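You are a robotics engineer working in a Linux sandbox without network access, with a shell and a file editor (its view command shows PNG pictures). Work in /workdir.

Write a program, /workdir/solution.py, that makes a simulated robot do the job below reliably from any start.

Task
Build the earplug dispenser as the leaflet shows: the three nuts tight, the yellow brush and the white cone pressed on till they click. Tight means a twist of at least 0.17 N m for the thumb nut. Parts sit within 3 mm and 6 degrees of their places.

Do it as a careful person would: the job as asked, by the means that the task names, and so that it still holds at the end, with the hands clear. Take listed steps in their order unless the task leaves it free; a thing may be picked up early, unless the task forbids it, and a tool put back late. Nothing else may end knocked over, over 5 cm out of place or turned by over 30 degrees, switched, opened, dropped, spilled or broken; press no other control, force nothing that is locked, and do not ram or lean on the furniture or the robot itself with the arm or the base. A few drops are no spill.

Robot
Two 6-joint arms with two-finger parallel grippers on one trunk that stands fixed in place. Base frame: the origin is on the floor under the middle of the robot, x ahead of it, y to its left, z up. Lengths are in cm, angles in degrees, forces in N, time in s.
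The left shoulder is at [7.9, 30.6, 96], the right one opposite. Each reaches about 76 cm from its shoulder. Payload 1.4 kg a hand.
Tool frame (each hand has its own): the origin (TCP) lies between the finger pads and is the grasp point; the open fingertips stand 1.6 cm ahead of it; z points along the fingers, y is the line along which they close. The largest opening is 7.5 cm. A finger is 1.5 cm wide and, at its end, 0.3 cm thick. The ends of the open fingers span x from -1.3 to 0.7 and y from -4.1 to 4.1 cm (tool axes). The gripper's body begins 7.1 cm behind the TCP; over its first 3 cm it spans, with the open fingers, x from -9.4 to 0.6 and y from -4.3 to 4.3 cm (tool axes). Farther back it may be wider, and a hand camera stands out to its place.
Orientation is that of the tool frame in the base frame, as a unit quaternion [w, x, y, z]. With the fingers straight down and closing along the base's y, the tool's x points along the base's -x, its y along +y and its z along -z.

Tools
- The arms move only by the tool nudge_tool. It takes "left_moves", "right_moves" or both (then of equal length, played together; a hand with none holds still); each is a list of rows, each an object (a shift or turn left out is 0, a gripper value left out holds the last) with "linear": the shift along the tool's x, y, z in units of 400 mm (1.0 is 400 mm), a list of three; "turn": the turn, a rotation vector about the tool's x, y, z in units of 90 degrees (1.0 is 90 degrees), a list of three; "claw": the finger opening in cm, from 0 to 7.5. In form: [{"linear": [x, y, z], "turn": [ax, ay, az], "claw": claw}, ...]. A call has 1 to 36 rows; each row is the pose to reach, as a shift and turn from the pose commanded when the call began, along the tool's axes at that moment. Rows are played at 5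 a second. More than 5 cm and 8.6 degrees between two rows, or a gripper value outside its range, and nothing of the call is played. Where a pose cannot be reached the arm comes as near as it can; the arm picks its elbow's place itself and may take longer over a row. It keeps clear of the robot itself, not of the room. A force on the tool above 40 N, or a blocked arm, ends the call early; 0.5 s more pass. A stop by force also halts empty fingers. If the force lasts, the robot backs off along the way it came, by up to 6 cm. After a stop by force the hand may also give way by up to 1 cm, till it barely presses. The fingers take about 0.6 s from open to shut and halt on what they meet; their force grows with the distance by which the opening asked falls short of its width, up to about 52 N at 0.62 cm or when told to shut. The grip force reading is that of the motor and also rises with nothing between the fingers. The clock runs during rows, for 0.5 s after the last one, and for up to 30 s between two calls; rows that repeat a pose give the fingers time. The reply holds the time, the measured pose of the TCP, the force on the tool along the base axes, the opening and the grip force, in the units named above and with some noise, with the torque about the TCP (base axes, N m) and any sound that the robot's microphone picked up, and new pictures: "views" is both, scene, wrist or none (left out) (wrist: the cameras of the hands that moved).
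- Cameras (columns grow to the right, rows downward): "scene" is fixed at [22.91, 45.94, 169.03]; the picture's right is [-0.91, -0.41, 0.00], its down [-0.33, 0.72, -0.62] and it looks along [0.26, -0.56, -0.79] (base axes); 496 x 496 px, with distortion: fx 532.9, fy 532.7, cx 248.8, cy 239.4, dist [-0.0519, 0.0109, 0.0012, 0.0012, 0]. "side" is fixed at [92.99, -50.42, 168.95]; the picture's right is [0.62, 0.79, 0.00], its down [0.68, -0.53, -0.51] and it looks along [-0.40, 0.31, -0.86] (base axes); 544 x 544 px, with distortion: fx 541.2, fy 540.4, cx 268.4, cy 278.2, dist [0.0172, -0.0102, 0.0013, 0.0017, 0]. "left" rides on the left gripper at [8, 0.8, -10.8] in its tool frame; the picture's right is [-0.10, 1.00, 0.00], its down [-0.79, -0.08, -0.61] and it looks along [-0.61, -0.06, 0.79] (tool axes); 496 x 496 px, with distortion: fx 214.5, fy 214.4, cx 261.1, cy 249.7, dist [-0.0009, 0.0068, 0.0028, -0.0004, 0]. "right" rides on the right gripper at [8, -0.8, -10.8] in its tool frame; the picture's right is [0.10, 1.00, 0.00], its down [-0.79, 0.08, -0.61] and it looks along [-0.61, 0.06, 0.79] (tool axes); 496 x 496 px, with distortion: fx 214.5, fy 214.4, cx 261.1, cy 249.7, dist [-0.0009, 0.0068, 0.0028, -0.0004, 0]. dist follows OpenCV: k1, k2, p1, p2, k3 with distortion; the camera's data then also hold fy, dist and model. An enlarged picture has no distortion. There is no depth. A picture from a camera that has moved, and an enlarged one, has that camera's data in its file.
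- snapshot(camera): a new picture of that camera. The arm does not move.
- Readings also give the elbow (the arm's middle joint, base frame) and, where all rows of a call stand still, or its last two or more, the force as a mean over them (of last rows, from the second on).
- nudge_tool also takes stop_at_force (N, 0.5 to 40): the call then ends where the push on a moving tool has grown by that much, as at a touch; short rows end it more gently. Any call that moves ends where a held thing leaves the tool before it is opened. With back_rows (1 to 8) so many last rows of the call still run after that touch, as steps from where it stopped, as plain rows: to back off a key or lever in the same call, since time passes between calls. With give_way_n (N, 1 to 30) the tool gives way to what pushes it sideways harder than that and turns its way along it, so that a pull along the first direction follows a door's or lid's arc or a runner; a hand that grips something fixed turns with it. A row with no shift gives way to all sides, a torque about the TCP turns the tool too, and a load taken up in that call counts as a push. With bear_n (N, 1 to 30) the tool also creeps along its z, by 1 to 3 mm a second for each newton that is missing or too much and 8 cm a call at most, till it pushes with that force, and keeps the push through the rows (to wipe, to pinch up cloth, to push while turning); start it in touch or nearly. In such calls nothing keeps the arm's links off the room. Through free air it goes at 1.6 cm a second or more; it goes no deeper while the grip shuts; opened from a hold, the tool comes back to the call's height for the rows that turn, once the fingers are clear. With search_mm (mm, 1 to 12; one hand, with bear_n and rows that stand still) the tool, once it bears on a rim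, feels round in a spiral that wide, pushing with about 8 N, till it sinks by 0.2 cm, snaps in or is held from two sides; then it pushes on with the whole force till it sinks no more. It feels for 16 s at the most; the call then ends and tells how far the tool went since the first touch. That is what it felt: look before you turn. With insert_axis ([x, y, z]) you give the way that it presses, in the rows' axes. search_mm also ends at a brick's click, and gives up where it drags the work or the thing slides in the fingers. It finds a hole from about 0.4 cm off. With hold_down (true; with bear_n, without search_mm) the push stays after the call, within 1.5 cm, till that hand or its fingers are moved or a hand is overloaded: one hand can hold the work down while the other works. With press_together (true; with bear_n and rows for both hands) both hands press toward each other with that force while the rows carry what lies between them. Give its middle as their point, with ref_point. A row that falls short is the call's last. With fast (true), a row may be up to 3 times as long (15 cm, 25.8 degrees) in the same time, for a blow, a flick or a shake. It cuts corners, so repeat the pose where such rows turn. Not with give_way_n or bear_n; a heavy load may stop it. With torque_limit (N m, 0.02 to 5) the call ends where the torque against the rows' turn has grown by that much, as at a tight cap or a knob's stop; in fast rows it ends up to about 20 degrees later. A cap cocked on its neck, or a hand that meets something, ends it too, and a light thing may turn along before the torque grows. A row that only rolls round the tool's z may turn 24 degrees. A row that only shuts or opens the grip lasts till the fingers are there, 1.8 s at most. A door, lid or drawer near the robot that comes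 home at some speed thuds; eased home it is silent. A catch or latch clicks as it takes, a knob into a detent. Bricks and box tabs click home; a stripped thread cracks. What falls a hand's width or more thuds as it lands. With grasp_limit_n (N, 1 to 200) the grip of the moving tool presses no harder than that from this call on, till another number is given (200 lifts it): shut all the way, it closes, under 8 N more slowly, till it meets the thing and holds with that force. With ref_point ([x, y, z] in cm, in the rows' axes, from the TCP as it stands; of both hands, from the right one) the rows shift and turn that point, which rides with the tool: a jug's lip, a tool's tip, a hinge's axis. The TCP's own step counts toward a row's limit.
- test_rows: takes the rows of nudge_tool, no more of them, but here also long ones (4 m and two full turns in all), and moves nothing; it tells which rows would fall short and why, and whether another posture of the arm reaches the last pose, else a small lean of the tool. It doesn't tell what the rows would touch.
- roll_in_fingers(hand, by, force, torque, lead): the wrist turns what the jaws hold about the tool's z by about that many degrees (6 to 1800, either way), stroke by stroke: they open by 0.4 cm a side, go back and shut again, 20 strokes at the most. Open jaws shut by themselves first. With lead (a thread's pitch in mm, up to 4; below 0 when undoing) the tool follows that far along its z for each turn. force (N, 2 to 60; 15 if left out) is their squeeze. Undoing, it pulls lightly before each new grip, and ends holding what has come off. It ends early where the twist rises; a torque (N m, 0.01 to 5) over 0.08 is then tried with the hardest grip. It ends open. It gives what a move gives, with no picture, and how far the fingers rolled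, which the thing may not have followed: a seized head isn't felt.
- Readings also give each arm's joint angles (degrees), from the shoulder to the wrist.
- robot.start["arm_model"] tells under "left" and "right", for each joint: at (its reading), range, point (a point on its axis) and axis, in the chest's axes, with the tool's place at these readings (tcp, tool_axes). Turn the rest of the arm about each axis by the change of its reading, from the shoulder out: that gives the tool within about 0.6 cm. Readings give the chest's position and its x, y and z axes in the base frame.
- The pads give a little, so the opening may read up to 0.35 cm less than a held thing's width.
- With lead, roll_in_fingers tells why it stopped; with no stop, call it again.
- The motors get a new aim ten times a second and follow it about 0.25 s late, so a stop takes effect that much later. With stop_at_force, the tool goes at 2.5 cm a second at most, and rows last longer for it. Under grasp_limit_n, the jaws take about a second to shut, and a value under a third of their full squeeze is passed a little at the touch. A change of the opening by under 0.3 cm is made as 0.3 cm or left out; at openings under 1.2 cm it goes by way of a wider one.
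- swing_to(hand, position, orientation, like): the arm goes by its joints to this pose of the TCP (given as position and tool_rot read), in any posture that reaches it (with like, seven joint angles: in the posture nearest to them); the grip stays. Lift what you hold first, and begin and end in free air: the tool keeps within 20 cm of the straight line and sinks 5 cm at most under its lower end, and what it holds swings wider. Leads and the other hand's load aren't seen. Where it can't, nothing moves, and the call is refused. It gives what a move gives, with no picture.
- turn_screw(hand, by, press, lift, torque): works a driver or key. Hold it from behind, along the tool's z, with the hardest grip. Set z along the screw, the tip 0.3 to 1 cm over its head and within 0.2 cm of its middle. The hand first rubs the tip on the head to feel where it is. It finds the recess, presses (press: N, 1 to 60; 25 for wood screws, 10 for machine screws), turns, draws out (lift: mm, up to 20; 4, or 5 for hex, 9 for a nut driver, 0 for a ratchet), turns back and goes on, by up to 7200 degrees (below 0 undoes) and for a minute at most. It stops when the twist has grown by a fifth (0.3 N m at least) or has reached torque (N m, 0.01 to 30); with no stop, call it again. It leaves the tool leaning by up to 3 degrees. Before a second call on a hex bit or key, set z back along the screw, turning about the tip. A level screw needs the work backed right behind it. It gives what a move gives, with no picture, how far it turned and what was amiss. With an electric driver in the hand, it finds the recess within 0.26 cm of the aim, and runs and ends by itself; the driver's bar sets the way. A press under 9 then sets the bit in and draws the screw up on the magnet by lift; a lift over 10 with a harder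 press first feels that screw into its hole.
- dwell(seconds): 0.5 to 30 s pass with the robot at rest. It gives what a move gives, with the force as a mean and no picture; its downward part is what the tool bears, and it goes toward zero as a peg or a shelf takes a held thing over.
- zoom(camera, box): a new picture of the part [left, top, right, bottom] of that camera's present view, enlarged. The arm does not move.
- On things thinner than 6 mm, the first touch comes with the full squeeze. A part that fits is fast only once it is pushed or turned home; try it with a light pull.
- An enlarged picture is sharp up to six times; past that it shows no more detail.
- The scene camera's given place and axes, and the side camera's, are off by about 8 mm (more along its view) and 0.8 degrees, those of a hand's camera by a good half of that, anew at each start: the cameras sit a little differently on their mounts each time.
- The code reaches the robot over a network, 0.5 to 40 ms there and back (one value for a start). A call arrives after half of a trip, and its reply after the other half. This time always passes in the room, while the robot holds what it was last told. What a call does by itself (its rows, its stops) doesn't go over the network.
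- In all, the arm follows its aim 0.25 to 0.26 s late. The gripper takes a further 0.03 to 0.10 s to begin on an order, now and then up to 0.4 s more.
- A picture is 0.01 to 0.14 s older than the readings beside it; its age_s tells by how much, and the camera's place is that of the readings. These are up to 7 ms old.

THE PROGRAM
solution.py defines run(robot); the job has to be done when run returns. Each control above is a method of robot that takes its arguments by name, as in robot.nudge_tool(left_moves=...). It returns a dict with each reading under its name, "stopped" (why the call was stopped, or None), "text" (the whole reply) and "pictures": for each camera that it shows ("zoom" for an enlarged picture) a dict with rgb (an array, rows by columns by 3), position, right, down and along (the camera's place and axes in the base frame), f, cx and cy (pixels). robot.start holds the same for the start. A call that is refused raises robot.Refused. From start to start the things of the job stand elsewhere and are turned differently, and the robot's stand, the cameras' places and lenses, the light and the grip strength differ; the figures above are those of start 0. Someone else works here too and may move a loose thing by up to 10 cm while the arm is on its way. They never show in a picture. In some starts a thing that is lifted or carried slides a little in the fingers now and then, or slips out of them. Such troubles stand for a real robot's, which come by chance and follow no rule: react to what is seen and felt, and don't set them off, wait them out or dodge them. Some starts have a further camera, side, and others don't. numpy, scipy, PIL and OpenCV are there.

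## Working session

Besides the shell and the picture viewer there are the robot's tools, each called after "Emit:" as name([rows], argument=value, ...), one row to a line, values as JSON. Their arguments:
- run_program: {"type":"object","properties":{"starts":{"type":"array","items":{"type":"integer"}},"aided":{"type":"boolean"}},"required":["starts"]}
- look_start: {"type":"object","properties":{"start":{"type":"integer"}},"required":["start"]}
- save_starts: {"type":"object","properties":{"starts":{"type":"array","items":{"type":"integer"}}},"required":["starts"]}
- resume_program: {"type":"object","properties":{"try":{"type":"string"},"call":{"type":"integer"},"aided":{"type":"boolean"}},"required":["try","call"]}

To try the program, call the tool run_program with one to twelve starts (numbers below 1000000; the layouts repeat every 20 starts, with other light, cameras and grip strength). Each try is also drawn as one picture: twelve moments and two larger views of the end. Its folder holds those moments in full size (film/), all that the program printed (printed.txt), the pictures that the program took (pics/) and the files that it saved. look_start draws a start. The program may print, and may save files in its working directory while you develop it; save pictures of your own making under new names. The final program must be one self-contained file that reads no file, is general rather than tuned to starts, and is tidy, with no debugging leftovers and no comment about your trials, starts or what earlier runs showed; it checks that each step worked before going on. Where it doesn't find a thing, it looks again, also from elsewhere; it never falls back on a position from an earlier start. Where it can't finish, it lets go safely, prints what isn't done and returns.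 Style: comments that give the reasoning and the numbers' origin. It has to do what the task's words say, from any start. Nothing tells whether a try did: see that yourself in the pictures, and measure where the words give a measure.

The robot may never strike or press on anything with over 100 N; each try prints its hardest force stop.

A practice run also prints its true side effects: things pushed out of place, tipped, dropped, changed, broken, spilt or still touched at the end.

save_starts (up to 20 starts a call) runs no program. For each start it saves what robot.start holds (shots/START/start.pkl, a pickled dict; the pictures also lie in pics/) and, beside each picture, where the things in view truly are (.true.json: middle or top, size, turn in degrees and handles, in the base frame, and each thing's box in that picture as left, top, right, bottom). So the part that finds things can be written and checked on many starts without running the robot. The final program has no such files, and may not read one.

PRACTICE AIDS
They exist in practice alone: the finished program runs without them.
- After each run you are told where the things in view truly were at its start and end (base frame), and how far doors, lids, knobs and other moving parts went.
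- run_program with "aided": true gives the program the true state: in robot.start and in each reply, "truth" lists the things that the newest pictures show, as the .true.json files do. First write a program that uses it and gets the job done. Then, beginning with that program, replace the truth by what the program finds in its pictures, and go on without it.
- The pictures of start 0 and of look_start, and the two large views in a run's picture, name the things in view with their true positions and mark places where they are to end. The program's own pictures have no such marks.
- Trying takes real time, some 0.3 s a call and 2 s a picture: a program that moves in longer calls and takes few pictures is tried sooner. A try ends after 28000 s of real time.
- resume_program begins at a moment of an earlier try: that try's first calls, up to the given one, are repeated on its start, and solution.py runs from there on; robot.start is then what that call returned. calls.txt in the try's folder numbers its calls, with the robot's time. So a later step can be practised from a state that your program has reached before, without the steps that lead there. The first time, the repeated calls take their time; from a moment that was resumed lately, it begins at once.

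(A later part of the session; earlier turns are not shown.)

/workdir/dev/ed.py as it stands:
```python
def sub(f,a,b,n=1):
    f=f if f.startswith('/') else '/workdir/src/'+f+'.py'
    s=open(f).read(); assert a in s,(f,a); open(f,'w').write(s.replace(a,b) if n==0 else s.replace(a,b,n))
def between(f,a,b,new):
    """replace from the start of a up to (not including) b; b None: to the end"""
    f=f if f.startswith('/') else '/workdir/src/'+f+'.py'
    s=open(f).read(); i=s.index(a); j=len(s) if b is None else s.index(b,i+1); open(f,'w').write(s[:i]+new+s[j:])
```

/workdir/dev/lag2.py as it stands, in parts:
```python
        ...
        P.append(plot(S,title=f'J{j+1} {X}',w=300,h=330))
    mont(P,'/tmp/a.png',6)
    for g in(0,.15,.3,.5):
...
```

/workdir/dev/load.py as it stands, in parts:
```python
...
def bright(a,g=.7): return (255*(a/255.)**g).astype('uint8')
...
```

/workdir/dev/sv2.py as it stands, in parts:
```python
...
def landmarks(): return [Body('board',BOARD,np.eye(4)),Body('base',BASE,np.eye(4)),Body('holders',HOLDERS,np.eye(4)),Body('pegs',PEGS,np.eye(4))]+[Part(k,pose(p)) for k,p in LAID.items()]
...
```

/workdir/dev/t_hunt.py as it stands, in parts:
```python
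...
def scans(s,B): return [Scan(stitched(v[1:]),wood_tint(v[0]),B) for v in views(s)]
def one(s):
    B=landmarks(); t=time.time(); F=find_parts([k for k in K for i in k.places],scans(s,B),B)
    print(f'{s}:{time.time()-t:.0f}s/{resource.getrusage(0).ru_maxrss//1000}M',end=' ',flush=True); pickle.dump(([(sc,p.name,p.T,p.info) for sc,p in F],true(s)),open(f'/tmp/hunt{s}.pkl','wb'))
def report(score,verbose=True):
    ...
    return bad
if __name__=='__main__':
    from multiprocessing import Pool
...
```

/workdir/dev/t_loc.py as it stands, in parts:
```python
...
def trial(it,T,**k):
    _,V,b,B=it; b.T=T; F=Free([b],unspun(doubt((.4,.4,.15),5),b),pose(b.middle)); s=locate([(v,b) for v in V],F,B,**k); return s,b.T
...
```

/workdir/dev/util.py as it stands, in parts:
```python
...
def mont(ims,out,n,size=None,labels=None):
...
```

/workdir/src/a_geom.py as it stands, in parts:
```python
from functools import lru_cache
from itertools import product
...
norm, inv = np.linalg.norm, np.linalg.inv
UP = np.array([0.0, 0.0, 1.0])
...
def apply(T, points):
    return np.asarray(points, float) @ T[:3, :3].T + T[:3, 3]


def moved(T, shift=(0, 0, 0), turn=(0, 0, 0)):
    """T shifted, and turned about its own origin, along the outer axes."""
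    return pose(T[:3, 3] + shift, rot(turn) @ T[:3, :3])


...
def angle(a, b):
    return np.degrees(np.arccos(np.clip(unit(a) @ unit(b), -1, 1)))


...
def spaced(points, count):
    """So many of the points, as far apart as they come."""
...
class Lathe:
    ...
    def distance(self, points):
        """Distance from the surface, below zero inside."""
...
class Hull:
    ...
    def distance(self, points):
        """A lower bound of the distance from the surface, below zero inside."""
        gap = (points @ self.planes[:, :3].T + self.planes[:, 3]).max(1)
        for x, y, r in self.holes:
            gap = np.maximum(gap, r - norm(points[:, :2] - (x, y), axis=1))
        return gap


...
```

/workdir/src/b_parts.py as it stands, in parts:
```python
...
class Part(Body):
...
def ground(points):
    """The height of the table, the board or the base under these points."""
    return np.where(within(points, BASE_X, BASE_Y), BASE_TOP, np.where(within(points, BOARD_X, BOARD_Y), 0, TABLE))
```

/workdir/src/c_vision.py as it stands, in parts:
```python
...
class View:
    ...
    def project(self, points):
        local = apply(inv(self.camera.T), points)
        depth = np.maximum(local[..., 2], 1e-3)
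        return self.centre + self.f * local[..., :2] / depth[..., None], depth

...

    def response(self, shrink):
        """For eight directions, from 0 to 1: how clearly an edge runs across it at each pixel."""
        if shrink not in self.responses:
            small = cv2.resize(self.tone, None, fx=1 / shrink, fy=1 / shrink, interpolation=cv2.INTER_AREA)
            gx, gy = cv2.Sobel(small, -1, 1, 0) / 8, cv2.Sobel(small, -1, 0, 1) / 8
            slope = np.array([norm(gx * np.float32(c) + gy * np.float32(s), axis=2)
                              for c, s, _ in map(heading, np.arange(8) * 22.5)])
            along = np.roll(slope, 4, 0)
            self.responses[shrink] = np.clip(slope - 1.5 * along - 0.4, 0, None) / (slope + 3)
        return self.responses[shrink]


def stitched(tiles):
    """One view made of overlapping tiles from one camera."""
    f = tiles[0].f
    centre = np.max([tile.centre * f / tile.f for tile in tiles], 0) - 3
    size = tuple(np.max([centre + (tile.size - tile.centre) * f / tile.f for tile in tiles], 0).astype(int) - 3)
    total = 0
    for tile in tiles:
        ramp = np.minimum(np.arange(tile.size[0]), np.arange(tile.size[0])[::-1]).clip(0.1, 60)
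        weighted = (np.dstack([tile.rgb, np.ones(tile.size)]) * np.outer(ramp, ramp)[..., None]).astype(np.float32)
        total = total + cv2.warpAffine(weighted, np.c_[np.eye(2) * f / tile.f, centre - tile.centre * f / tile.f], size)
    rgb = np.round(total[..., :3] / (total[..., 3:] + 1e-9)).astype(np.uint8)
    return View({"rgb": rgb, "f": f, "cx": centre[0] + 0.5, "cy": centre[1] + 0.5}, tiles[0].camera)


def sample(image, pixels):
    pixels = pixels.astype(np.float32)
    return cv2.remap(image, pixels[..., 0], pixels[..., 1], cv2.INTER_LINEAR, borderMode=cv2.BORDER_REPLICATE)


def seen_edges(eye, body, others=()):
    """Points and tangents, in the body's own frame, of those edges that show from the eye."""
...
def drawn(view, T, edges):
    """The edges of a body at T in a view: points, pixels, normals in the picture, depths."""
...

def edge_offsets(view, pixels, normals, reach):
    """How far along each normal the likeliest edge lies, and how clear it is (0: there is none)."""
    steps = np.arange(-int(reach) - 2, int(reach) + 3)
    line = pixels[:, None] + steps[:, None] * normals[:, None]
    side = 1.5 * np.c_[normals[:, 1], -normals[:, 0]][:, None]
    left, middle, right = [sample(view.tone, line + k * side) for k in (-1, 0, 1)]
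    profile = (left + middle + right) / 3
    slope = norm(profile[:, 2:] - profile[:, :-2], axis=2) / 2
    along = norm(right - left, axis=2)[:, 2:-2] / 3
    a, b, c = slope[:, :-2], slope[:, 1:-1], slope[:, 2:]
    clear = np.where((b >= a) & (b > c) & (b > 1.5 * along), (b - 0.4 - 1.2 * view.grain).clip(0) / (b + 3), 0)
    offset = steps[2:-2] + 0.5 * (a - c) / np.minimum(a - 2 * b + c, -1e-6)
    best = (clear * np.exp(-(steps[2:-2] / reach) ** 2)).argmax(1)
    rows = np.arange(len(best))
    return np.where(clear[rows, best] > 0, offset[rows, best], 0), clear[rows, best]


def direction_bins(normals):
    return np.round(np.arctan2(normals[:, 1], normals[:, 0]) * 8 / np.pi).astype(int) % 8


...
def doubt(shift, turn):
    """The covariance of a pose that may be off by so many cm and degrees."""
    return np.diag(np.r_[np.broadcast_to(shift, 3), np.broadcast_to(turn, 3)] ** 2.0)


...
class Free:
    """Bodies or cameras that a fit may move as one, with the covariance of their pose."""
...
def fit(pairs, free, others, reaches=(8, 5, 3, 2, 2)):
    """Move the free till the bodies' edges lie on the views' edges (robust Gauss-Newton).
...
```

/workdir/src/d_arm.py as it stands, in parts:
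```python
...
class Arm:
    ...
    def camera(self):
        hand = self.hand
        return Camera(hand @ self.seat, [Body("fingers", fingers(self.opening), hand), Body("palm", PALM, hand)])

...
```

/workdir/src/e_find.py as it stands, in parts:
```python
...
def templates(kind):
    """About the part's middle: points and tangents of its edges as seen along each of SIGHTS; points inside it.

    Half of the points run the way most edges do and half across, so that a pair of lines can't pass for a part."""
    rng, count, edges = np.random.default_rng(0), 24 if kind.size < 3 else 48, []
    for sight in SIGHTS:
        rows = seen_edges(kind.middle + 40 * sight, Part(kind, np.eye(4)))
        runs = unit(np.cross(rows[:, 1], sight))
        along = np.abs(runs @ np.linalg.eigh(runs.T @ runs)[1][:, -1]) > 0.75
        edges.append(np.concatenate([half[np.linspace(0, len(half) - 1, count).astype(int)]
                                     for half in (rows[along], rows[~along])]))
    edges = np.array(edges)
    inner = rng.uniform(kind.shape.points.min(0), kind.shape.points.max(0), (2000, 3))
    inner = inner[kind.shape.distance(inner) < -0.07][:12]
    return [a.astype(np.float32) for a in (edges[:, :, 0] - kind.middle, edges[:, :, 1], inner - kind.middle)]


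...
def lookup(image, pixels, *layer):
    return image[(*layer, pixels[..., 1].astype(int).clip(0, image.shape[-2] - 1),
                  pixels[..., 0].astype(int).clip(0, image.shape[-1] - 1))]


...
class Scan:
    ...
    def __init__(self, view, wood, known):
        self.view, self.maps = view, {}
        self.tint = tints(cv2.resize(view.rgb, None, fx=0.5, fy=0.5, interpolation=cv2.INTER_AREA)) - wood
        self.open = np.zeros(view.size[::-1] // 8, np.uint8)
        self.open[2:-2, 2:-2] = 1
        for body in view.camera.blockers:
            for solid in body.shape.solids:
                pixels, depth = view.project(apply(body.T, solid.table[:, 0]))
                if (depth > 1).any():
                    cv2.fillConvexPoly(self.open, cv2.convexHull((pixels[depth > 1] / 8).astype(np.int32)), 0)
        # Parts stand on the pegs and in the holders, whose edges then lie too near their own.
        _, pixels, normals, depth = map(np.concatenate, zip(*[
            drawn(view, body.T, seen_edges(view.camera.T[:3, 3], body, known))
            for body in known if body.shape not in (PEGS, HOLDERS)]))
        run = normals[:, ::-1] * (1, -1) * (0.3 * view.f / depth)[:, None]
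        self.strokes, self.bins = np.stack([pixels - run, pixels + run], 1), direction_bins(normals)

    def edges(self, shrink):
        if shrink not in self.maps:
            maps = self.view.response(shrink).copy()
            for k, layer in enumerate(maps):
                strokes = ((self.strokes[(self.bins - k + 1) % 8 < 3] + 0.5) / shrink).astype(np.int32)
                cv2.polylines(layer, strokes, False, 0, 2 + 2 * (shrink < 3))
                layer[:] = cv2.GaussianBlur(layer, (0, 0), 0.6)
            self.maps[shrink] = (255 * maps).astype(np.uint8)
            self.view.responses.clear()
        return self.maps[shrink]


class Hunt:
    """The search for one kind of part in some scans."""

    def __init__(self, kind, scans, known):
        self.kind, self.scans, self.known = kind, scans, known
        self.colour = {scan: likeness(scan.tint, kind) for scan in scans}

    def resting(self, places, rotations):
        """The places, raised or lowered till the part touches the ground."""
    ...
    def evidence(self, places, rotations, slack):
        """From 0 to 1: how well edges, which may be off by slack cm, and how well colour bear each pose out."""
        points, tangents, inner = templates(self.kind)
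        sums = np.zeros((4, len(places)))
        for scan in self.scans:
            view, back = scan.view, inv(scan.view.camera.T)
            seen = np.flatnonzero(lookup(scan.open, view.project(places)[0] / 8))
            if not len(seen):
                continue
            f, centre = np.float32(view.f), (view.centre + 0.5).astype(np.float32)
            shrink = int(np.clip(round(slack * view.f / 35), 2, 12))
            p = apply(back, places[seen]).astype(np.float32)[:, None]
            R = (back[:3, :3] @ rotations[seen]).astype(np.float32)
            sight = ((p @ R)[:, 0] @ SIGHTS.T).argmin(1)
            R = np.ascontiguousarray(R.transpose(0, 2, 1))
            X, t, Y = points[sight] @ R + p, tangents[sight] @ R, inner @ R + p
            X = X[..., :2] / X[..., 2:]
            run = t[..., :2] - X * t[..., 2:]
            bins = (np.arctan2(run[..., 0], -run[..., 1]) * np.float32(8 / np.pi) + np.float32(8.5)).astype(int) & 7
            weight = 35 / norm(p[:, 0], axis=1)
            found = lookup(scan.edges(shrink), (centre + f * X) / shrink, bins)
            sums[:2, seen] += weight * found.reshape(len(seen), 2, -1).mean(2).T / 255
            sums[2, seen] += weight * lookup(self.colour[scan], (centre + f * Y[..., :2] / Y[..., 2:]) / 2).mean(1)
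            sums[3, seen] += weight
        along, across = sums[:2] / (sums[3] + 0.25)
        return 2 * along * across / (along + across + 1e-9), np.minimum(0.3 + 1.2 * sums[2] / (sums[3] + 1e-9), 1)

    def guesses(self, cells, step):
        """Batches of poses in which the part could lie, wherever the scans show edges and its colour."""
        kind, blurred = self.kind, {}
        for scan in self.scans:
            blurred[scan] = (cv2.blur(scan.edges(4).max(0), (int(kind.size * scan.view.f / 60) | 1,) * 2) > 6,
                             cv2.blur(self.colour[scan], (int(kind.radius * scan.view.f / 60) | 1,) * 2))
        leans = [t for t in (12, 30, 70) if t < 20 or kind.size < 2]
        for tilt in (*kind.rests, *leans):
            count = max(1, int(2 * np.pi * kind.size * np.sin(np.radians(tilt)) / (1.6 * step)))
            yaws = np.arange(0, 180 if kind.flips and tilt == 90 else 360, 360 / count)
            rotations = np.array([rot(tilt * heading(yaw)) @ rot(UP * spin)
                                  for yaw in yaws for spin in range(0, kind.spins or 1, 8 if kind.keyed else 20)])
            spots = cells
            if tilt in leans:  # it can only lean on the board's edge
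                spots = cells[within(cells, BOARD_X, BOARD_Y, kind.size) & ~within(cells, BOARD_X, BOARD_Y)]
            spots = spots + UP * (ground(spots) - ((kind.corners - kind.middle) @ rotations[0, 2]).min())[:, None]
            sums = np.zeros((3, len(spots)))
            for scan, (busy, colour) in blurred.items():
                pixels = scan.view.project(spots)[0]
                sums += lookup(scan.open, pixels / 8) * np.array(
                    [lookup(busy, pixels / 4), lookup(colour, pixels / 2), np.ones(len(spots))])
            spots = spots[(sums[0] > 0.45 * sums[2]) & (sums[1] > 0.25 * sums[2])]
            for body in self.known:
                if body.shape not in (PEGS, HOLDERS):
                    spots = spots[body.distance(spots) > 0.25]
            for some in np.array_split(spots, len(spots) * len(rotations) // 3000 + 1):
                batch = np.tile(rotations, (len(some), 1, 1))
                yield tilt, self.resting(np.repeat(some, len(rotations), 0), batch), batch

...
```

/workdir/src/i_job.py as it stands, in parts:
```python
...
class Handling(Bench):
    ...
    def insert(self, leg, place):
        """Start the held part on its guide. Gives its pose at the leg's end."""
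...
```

```bash
cd /workdir/dev; cat > t_h2.py <<'EOF'
from t_hunt import *
def cropo(v,parts,X,size,n=260):
    px,d=v.project(np.array(X,float)); h=int(size/2*v.f/d); up=n/(2*h); M=np.array([[up,0,-(px[0]-h)*up],[0,up,-(px[1]-h)*up]]); im=cv2.warpAffine(bright(v.rgb),M,(n,n),flags=cv2.INTER_CUBIC)
    for b in parts:
        P,q,nn,d=drawn(v,b.T,seen_edges(v.camera.T[:3,3],b))
        if len(q):
            o,c=edge_offsets(v,q,nn,2)
            for p,g in zip(q,(c>0)&(abs(o)<1.2)): cv2.circle(im,tuple(np.round(M@np.r_[p,1]).astype(int).tolist()),0,(0,255,0) if g else (255,0,0))
    return im
if __name__=='__main__':
  I=[];L=[]
  for a in sys.argv[1:]:
    s,nm,x,y=a.split(','); s=int(s); k=[k for k in K if nm in k.name][0]; F,T=pickle.load(open(f'/tmp/hunt{s}.pkl','rb')); m,c,t,_=min([x for x in T if x[0]==k.name],key=lambda t:norm(t[1]-(float(x),float(y))))
    X=np.r_[c,0]; X[2]=ground(X)+(k.height/2 if not t or t<45 else k.radius); C=sorted([(np.sqrt(i[0]*i[1])*i[2],i,Part(k,M)) for sc,n,M,i in F if n==k.name and norm(apply(M,k.middle)[:2]-c)<1.5],key=lambda x:-x[0])
    S=sorted([sc for sc in scans(s,landmarks()) if lookup(sc.open,sc.view.project(X)[0]/8)],key=lambda sc:norm(sc.view.camera.T[:3,3]-X))
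    print(a,c,t,len(S),[(np.array(i),p.middle,round(angle(p.T[:3,2],UP))) for _,i,p in C[:2]],[np.median([sc.tint[v,u] for u,v in (sc.view.project(X+.3*np.r_[np.eye(3),-np.eye(3)])[0]/2).astype(int)],0) for sc in S[:2]])
    for sc in (S+S)[:2]: I.append(cropo(sc.view,[p for _,_,p in C[:1]],X,2*k.size+2.5)); L.append(a)
  mont(I,'/tmp/a.png',6,labels=L)
EOF
timeout 300 python t_h2.py 0,long,-22,23 1,long,-22,35 1,brush,-21,-7 2,short,-22,-6 3,nut,-22,-2 6,long,-17,42 6,short,-22,-18 7,nut,-21,-8 8,brush,0,0 10,long,-5,40 11,tube,0,0 14,long,-17,41 14,nut,-21,-9 17,nut,-21,0 18,cone,0,0
```

```text
0,long,-22,23 [-21.9  24.1] 90 3 [(array([0.48, 0.35, 1.  , 3.  ]), array([-21.85,  23.43,  -0.02]), 83), (array([0.38, 0.34, 1.  , 3.  ]), array([-21.92,  25.36,  -0.06]), 81)] [array([ 0.27, -0.19, -0.34], dtype=float32), array([ 0.43, -0.19, -0.34], dtype=float32)]
1,long,-22,35 [-21.8  35.7] 90 3 [(array([0.37, 0.29, 1.  , 3.  ]), array([-21.91,  36.21,  -0.16]), 77), (array([0.32, 0.33, 1.  , 3.  ]), array([-21.87,  34.62,   0.06]), 88)] [array([ 0.49, -0.21, -0.38], dtype=float32), array([ 0.18, -0.19, -0.35], dtype=float32)]
1,brush,-21,-7 [-21.6  -7.1] None 4 [(array([0.5 , 0.31, 1.  , 4.  ]), array([-21.31,  -7.24,  -0.46]), 90), (array([0.39, 0.36, 1.  , 4.  ]), array([-21.74,  -7.3 ,  -0.56]), 80)] [array([ 0.26, -0.  ,  0.57], dtype=float32), array([0.15, 0.01, 0.75], dtype=float32)]
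2,short,-22,-6 [-21.8  -6.5] 90 4 [(array([0.58, 0.48, 1.  , 4.  ]), array([-22.6 ,  -6.45,  -0.34]), 80), (array([0.42, 0.36, 0.98, 4.  ]), array([-22.68,  -5.76,   0.12]), 80)] [array([-0.51, -0.17, -0.34], dtype=float32), array([-0.86, -0.18, -0.34], dtype=float32)]
3,nut,-22,-2 [-21.9  -2.5] 90 4 [(array([0.33, 0.29, 1.  , 4.  ]), array([-22.16,  -2.52,  -0.13]), 168), (array([0.29, 0.32, 1.  , 4.  ]), array([-22.36,  -2.54,  -0.43]), 22)] [array([ 0.65, -0.25,  0.02], dtype=float32), array([ 0.15, -0.05,  0.52], dtype=float32)]
6,long,-17,42 [-17.5  42. ] 0 2 [(array([0.38, 0.41, 1.  , 2.  ]), array([-17.16,  41.52,   1.11]), 16)] [array([ 0.28, -0.18, -0.37], dtype=float32), array([-0.41, -0.31, -0.16], dtype=float32)]
6,short,-22,-18 [-21.3 -18.4] 90 3 [(array([0.39, 0.36, 1.  , 3.  ]), array([-21.54, -18.44,  -0.48]), 103), (array([0.34, 0.33, 1.  , 3.  ]), array([-22.48, -18.39,  -0.32]), 90)] [array([-0.39, -0.16, -0.34], dtype=float32), array([-1.18, -0.2 , -0.33], dtype=float32)]
7,nut,-21,-8 [-20.9  -8.4] 90 4 [(array([0.34, 0.3 , 1.  , 4.  ]), array([-21.49,  -8.31,  -0.53]), 24), (array([0.34, 0.3 , 1.  , 4.  ]), array([-21.47,  -8.28,  -0.51]), 23)] [array([ 0.65, -0.15,  0.11], dtype=float32), array([ 0.04, -0.07,  0.26], dtype=float32)]
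8,brush,0,0 [-16  -5] None 4 [] [array([-0.74,  0.12,  1.1 ], dtype=float32), array([-0.84,  0.16,  1.09], dtype=float32)]
10,long,-5,40 [-4.9 40.4] 90 4 [(array([0.36, 0.09, 1.  , 4.  ]), array([-5.5 , 40.35, -0.02]), 101)] [array([-0.14, -0.23, -0.32], dtype=float32), array([-0.47, -0.22, -0.33], dtype=float32)]
11,tube,0,0 [ 14.5 -34.3] 9 1 [] [array([-0.3 , -0.22, -0.32], dtype=float32)]
14,long,-17,41 [-17.3  40.4] 90 3 [] [array([ 0.07, -0.19, -0.36], dtype=float32), array([-0.43, -0.2 , -0.34], dtype=float32)]
14,nut,-21,-9 [-21.   -9.6] 90 4 [(array([0.34, 0.29, 1.  , 4.  ]), array([-21.35,  -9.58,  -0.58]), 5), (array([0.34, 0.3 , 0.98, 4.  ]), array([-21.52,  -9.65,  -0.5 ]), 29)] [array([ 0.42, -0.11,  0.2 ], dtype=float32), array([ 0.45, -0.11,  0.19], dtype=float32)]
17,nut,-21,0 [-20.5  -0.4] 90 4 [(array([0.43, 0.26, 1.  , 4.  ]), array([-21.  ,  -0.27,   0.08]), 90), (array([0.37, 0.28, 1.  , 4.  ]), array([-20.84,  -0.53,  -0.17]), 44)] [array([ 0.53, -0.21,  0.17], dtype=float32), array([-0.43,  0.04,  0.52], dtype=float32)]
18,cone,0,0 [ -0.6 -40.6] None 3 [(array([0.46, 0.26, 1.  , 3.  ]), array([ -0.72, -40.2 ,   0.69]), 6), (array([0.46, 0.25, 1.  , 3.  ]), array([ -0.69, -40.25,   0.64]), 6)] [array([ 0.08, -0.13, -0.23], dtype=float32), array([-0.05, -0.14, -0.25], dtype=float32)]
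```

View /tmp/a.png

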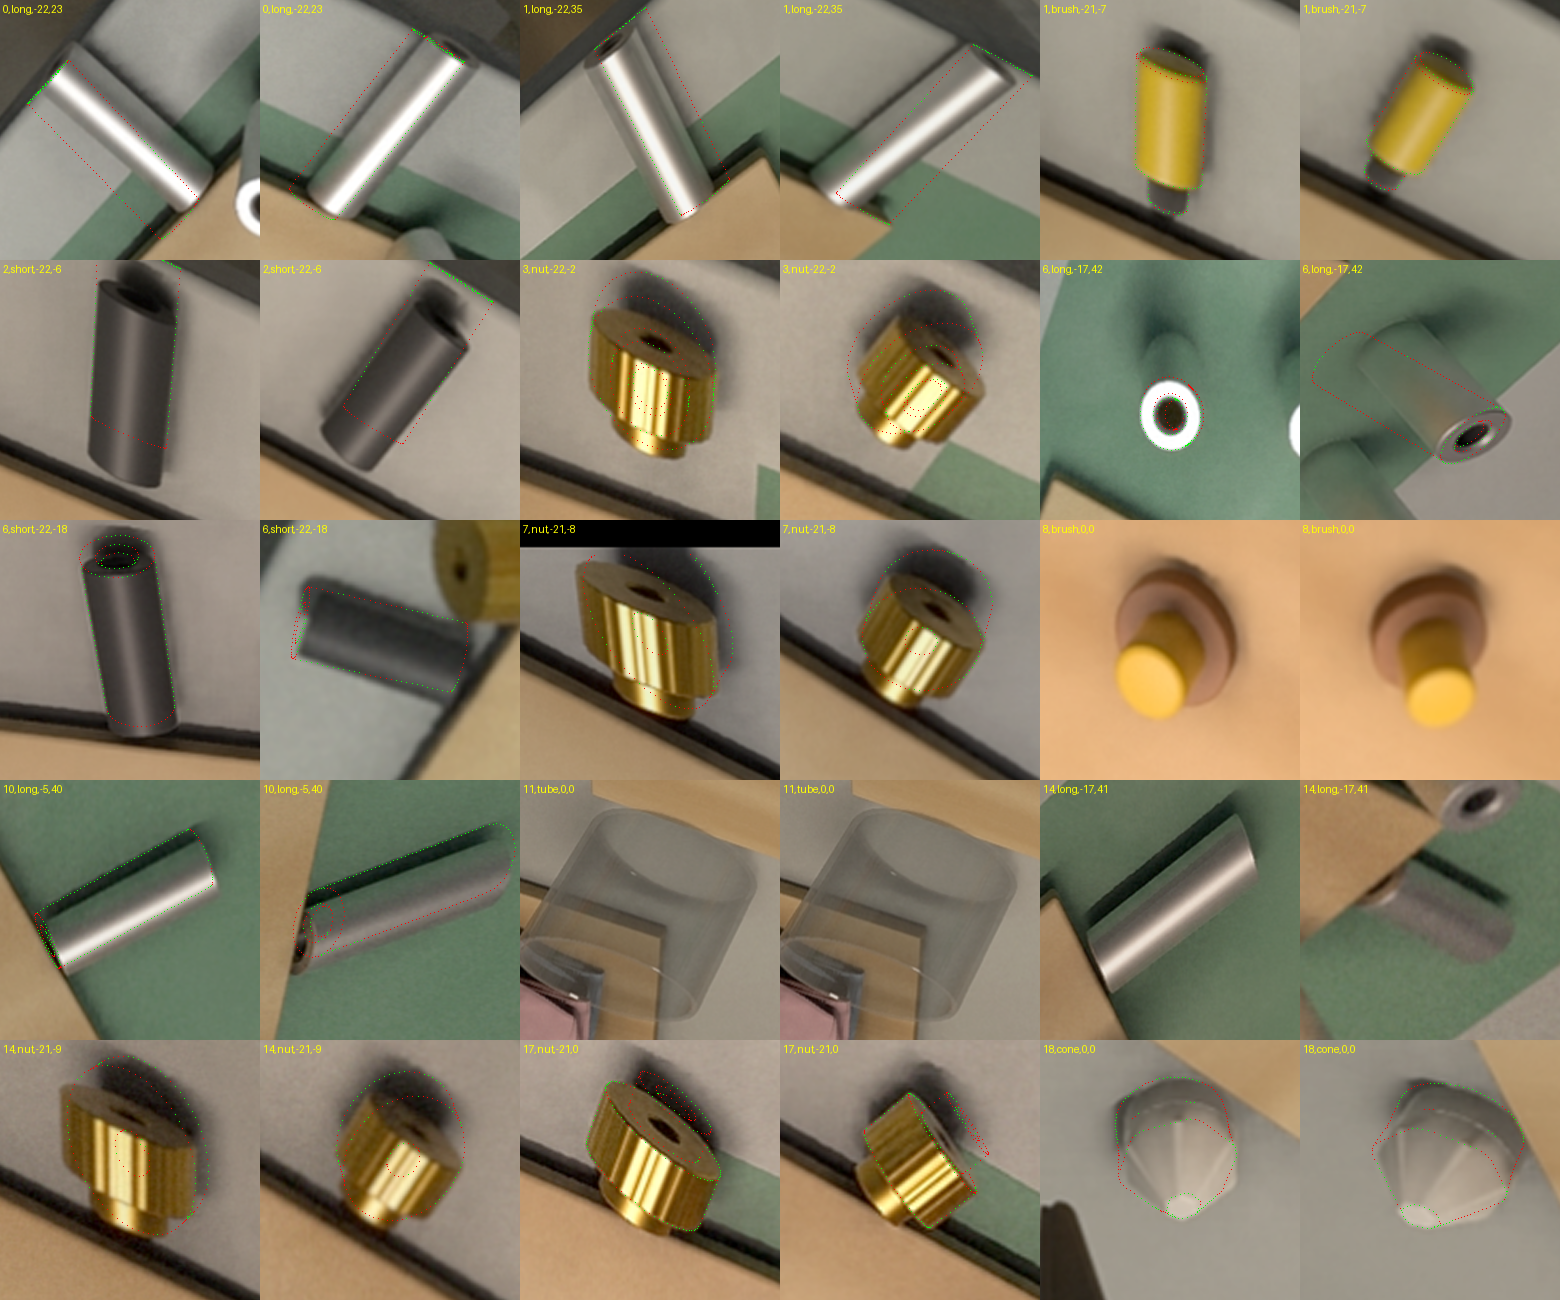

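```bash
cd /workdir/dev; cat t_loc.py; cp ../src/c_vision.py /tmp/c_vision_old.py; time timeout 550 python t_loc.py 2>&1 | tail -22
```

```text
from show import *
KN={k.name:k for k in KINDS}
def collect(runs):
    items=[]
    for run in runs:
        d=rd(run); names={}
        for l in open(d+'/log.txt'):
            for k in KN:
                for t in('held','refit'):
                    if f' {t} {k} ' in l: names[int(l.split()[0])]=(t,k)
        for n,V,B in noted(run,'held,refit',0,9999):
            t,name=names[n]; B=[Part(KN[b.name],b.T) if b.name in KN else b for b in B]; v=V[-1]
            b=min([b for b in B if b.name==name],key=lambda b:norm(v.project(b.middle)[0]-248))
            if KN[name].size<3 and len(drawn(v,b.T,seen_edges(v.camera.T[:3,3],b,B+v.camera.blockers))[0])>30: items.append((f'{run}/{n}/{t}/{name}',V[1:] or V,b,B))
    return items
def trial(it,T,**k):
    _,V,b,B=it; b.T=T; F=Free([b],unspun(doubt((.4,.4,.15),5),b),pose(b.middle)); s=locate([(v,b) for v in V],F,B,**k); return s,b.T
def bench(items,n=3,**k):
    rng=np.random.default_rng(1); E=[]; t=time.time()
    for it in items:
        b=it[2]; T=REF[it[0]][1]; m=apply(T,b.kind.middle); e=[]
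        for i in range(n):
            D=moved(pose(m),rng.normal(size=3)*(.35,.35,.1),rng.normal(size=3)*3)@pose(-m); trial(it,D@T,**k); e.append(norm(b.middle-m))
        E.append(e)
        for v in it[1]: v.responses.clear()
    E=np.array(E); print(k,'med %.3f >.12: %.3f >.3: %.3f  t %.2f'%(np.median(E),(E>.12).mean(),(E>.3).mean(),(time.time()-t)/E.size)); return E
items=collect(['021/8'])+collect(['020/8'])[::2]+collect(['017/8','017/3','017/6','017/0'])[::3]
try: REF=pickle.load(open('/tmp/ref.pkl','rb'))
except Exception:
    REF={}
    for it in items:
        REF[it[0]]=trial(it,trial(it,it[2].T,enough=2,tries=8)[1],enough=2,tries=8)
        for v in it[1]: v.responses.clear()
    pickle.dump(REF,open('/tmp/ref.pkl','wb'))
if __name__=='__main__':
    print(len(items),np.array([r[0] for r in REF.values()])); bench(items,enough=.6); E=bench(items); print([(i[0],e.round(2)) for i,e in zip(items,E) if e.max()>.12])
48 [0.8  0.8  0.79 0.97 0.93 0.78 0.77 0.8  0.78 0.79 0.77 0.8  0.92 0.93 0.94 0.83 0.95 1.   0.96 0.96 0.94 0.94 0.93 0.74 0.93 0.87 0.93 0.93 0.96 0.9  0.99 0.86 0.93 0.95 0.96 0.95 0.82 0.77 0.95
 0.94 0.96 0.96 0.9  0.95 0.48 0.72 0.87 0.86]
{'enough': 0.6} med 0.013 >.12: 0.118 >.3: 0.049  t 0.04
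{} med 0.010 >.12: 0.118 >.3: 0.049  t 0.12
[('021/8/5/refit/thumb nut', array([0.57, 0.22, 0.23])), ('020/8/99/refit/thumb nut', array([0.34, 0.33, 0.32])), ('020/8/134/refit/thumb nut', array([0.18, 0.01, 0.03])), ('017/3/53/held/cup', array([0.22, 0.  , 0.13])), ('017/3/375/held/glide ring', array([0.06, 0.22, 0.05])), ('017/6/44/refit/cup', array([0.21, 0.03, 0.  ])), ('017/6/118/held/long sleeve', array([0.15, 0.  , 0.01])), ('017/6/148/refit/long sleeve', array([0.14, 0.03, 0.13])), ('017/6/279/refit/short sleeve', array([0.48, 0.42, 0.02])), ('017/0/96/refit/long sleeve', array([0.43, 0.02, 0.1 ]))]
real	0m26.616s
user	0m26.109s
sys	0m0.460s
```

```bash
cd /workdir && cat > /tmp/e.py <<'EOF'
import sys; sys.path.insert(0,'/workdir/dev')
from ed import *
between('c_vision','    def response','def stitched','''    @cached_property
    def sharp_edges(self):
        """For eight directions, from 0 to 255: how clearly an edge runs across it at each second pixel.

        Shadows and gleams have strong but soft edges, so a slope only counts as far as it tops those beside it."""
        maps, (y, x) = [], np.mgrid[-4:5, -4:5]
        for c, s, _ in map(heading, np.arange(8) * 22.5):
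            across, along = c * x + s * y, c * y - s * x
            kernel = across * np.exp(-across ** 2 / 0.9 - along ** 2 / 9)
            slope = cv2.filter2D(self.tone, -1, kernel / (kernel * across).sum())
            slope = np.sqrt(cv2.transform(slope * slope, np.ones((1, 3))))
            kernel = np.exp(-2 * (np.abs(across) - BESIDE) ** 2 - 2 * along ** 2)
            ridge = slope - cv2.filter2D(slope, -1, kernel / kernel.sum())
            maps.append(pooled((255 * (ridge - 0.2 - 0.6 * self.grain).clip(0) / (slope + 2)).astype(np.uint8), 2))
        maps = np.array(maps)
        return maps * (maps > 0.6 * maps.max(0))

    def response(self, shrink):
        """The sharp edges, smaller by an even factor and a little blurred."""
        if shrink not in self.responses:
            self.responses[shrink] = np.array([cv2.GaussianBlur(pooled(layer, shrink // 2), (3, 3), 0.6) for layer in self.sharp_edges])
        return self.responses[shrink]


BESIDE = 3


def pooled(image, size):
    """The greatest value in each square of that size."""
    return cv2.dilate(image, np.ones((size, size)), anchor=(0, 0))[::size, ::size]


''')
sub('a_geom','import lru_cache','import cached_property, lru_cache')
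between('c_vision','def edge_offsets','def direction_bins','''def edge_offsets(view, pixels, normals, reach):
    """How far along each normal the likeliest sharp edge lies, and how clear it is (0: there is none)."""
    steps = np.arange(-reach - 4, reach + 5)
    line = pixels[:, None] + steps[:, None] * normals[:, None]
    side = 1.5 * np.c_[normals[:, 1], -normals[:, 0]][:, None]
    left, middle, right = [sample(view.tone, line + k * side) for k in (-1, 0, 1)]
    profile = (left + middle + right) / 3
    slope = norm(profile[:, 2:] - profile[:, :-2], axis=2) / 2
    along, steps = norm(right - left, axis=2)[:, 4:-4] / 3, steps[4:-4]
    a, b, c = slope[:, 2:-4], slope[:, 3:-3], slope[:, 4:-2]
    ridge = b - np.maximum(0.4 + 1.2 * view.grain, np.minimum(slope[:, :-6], slope[:, 6:]))
    clear = np.where((b >= a) & (b > c) & (b > 1.5 * along), ridge.clip(0) / (b + 3), 0)
    offset = steps + 0.5 * (a - c) / np.minimum(a - 2 * b + c, -1e-6)
    best = (clear * np.exp(-(steps / reach) ** 2)).argmax(1)
    rows = np.arange(len(best))
    return np.where(clear[rows, best] > 0, offset[rows, best], 0), clear[rows, best]


''')
between('e_find','        run = normals[:, ::-1]','class Hunt','''        run = normals[:, ::-1] * (1, -1) * (0.3 * view.f / depth)[:, None]
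        strokes = ((np.stack([pixels - run, pixels + run], 1) + 0.5) / 2).astype(np.int32)
        for k, layer in enumerate(view.sharp_edges):
            cv2.polylines(layer, strokes[(direction_bins(normals) - k + 1) % 8 < 3], False, 0, 2)


''')
sub('e_find','self.view, self.maps = view, {}','self.view = view')
sub('e_find','scan.edges(shrink)','view.response(shrink)')
sub('e_find','scan.edges(4)','scan.view.response(4)')
sub('e_find','shrink = int(np.clip(round(slack * view.f / 35), 2, 12))','shrink = 2 * int(np.clip(round(slack * view.f / 60), 1, 8))')
sub('e_find','inner = inner[kind.shape.distance(inner) < -0.07][:12]','inner = spaced(inner[kind.shape.distance(inner) < -0.1], 12)')
EOF
python /tmp/e.py; cd dev; timeout 550 python t_loc.py 2>&1 | tail -3;  timeout 570 python t_hunt.py 0 1 3 6 7 10 11 14 17 18 2>&1 | grep -E "^(0|1|3|6|7|10|11|14|17|18)[ :]|rror"
```

```text
{'enough': 0.6} med 0.012 >.12: 0.160 >.3: 0.076  t 0.05
{} med 0.012 >.12: 0.153 >.3: 0.069  t 0.12
[('021/8/5/refit/thumb nut', array([0.54, 0.99, 1.22])), ('020/8/99/refit/thumb nut', array([0.35, 0.34, 0.34])), ('017/8/158/refit/long sleeve', array([0.13, 0.12, 0.08])), ('017/8/355/held/glide ring', array([0.1 , 0.05, 0.26])), ('017/3/53/held/cup', array([0.  , 0.05, 0.23])), ('017/3/375/held/glide ring', array([0.15, 0.22, 0.17])), ('017/6/44/refit/cup', array([0.1 , 0.16, 0.  ])), ('017/6/148/refit/long sleeve', array([0.14, 0.03, 0.13])), ('017/6/279/refit/short sleeve', array([0.38, 0.29, 0.28])), ('017/0/96/refit/long sleeve', array([0.91, 0.66, 0.67]))]
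0:59s/386M 1:60s/387M 6:55s/425M 3:66s/388M 7:64s/386M 10:59s/442M 11:57s/397M 14:60s/389M 18:46s/442M 17:58s/389M 
0 |loe 51 41t90 41 (18) |she 60 56 52 (22) |tht 62 61 54t22 (17) |coe 50t125 (23) |brh 55 |tue 33t12 (26) |lid 46 (22)
1 |loe 54 50 37t93 (20) |she 54 53 53 (23) |tht 62 61 45 |coe 47 |brh 40t90 (26) |tue 41 (19) |lid 48 (22)
3 |loe 50 48 43 (28) |she 61 57 50 (22) |tht 61 60 51t90 (23) |coe 42 (25) |brh 55 (6) |tue 34t10 (18) |lid 49t13 (21)
6 |loe 48 45 33@-17,41t15 (26) |she 59 55 40t91 (15) |tht 58 55 52t54 (24) |coe 52t125 (15) |brh 54 |tue 36 (15) |lid 48 (23)
7 |loe 54 48 45 (22) |she 62 60 56 (24) |tht 61 53 48t90 (27) |coe 37 (20) |brh 52 |tue 39t8 (17) |lid 49 (22)
10 |loe 44 36 33@17,17t86 (30) |she 57 56 53 (22) |tht 61@-15,-24 53 52 (22) |coe 41 (19) |brh 46 |tue 31t14 (26) |lid 46 (21)
11 |loe 52 50 48 (30) |she 63 57 47 (17) |tht 61 60 52t31 (22) |coe 39 (25) |brh 42t89 |tue 38t8 (36) |lid 51t9 (22)
14 |loe 46 42 27@-17,7t93 (26) |she 55 54 49 (23) |tht 60 60 33@-21,-10t99 (24) |coe 43 (24) |brh 51 |tue 36 (17) |lid 49t16 (21)
17 |loe 54 50 49 (27) |she 62 58 48t91 (15) |tht 62 60 49t89 (29) |coe 43 |brh 50 |tue 40 (26) |lid 51t10 (23)
18 |loe 48 44 41 (27) |she 59 54 42@13,-8t35 (33) |tht 59 57 55 (21) |coe 40 (20) |brh 53 (5) |tue 41t9 (24) |lid 48 (22)
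```

```bash
cd /workdir/dev; cat > s_.py <<'EOF'
from t_loc import *
from t_h2 import cropo
I=[];L=[]
for it in items:
    if any(k in it[0] for k in('021/8/5/','020/8/99/','017/3/375','017/6/279','017/0/96/','017/6/148')):
        b=it[2]; T=REF[it[0]][1]; b.T=T; s0=fit([(v,b) for v in it[1]],Free([b],doubt(.01,.1)),it[3],(2,2)); m=b.middle
        I.append(cropo(it[1][-1],[b],m,2*b.kind.size+2)); L.append(it[0][:12]+' ref %.2f'%s0); s,_=trial(it,moved(T,(.2,.1,0))); I.append(cropo(it[1][-1],[b],m,2*b.kind.size+2)); L.append('new %.2f'%s)
mont(I,'/tmp/b.png',6,labels=L)
EOF
timeout 200 python s_.py; timeout 300 python t_h2.py 6,long,-17,42 10,long,-5,40 14,long,-17,41 14,nut,-21,-9 18,short,13,-8 10,tube,0,0; python -c "
from util import *; mont(['/tmp/b.png','/tmp/a.png'],'/tmp/a.png',1)"
```

```text
6,long,-17,42 [-17.5  42. ] 0 2 [(array([0.37, 0.3 , 1.  , 2.  ]), array([-17.35,  41.49,   1.56]), 15)] [array([ 0.28, -0.18, -0.37], dtype=float32), array([-0.41, -0.31, -0.16], dtype=float32)]
10,long,-5,40 [-4.9 40.4] 90 4 [(array([0.33, 0.2 , 1.  , 4.  ]), array([-5.4 , 40.41, -0.2 ]), 98)] [array([-0.14, -0.23, -0.32], dtype=float32), array([-0.47, -0.22, -0.33], dtype=float32)]
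14,long,-17,41 [-17.3  40.4] 90 3 [] [array([ 0.07, -0.19, -0.36], dtype=float32), array([-0.43, -0.2 , -0.34], dtype=float32)]
14,nut,-21,-9 [-21.   -9.6] 90 4 [(array([0.37, 0.3 , 1.  , 4.  ]), array([-20.87,  -9.61,   0.14]), 99), (array([0.36, 0.22, 1.  , 4.  ]), array([-20.82,  -9.04,  -0.03]), 75)] [array([ 0.42, -0.11,  0.2 ], dtype=float32), array([ 0.45, -0.11,  0.19], dtype=float32)]
18,short,13,-8 [12.7 -8. ] 0 1 [(array([0.51, 0.35, 1.  , 1.  ]), array([13.31, -8.15,  0.77]), 35), (array([0.58, 0.22, 1.  , 1.  ]), array([12.55, -7.95,  0.61]), 3)] [array([-1.75, -0.1 , -0.15], dtype=float32)]
10,tube,0,0 [  8.7 -36.5] 14 2 [(array([0.46, 0.21, 1.  , 2.  ]), array([  8.68, -36.5 ,   3.84]), 14)] [array([-0.28, -0.22, -0.31], dtype=float32), array([-0.13, -0.21, -0.31], dtype=float32)]
```

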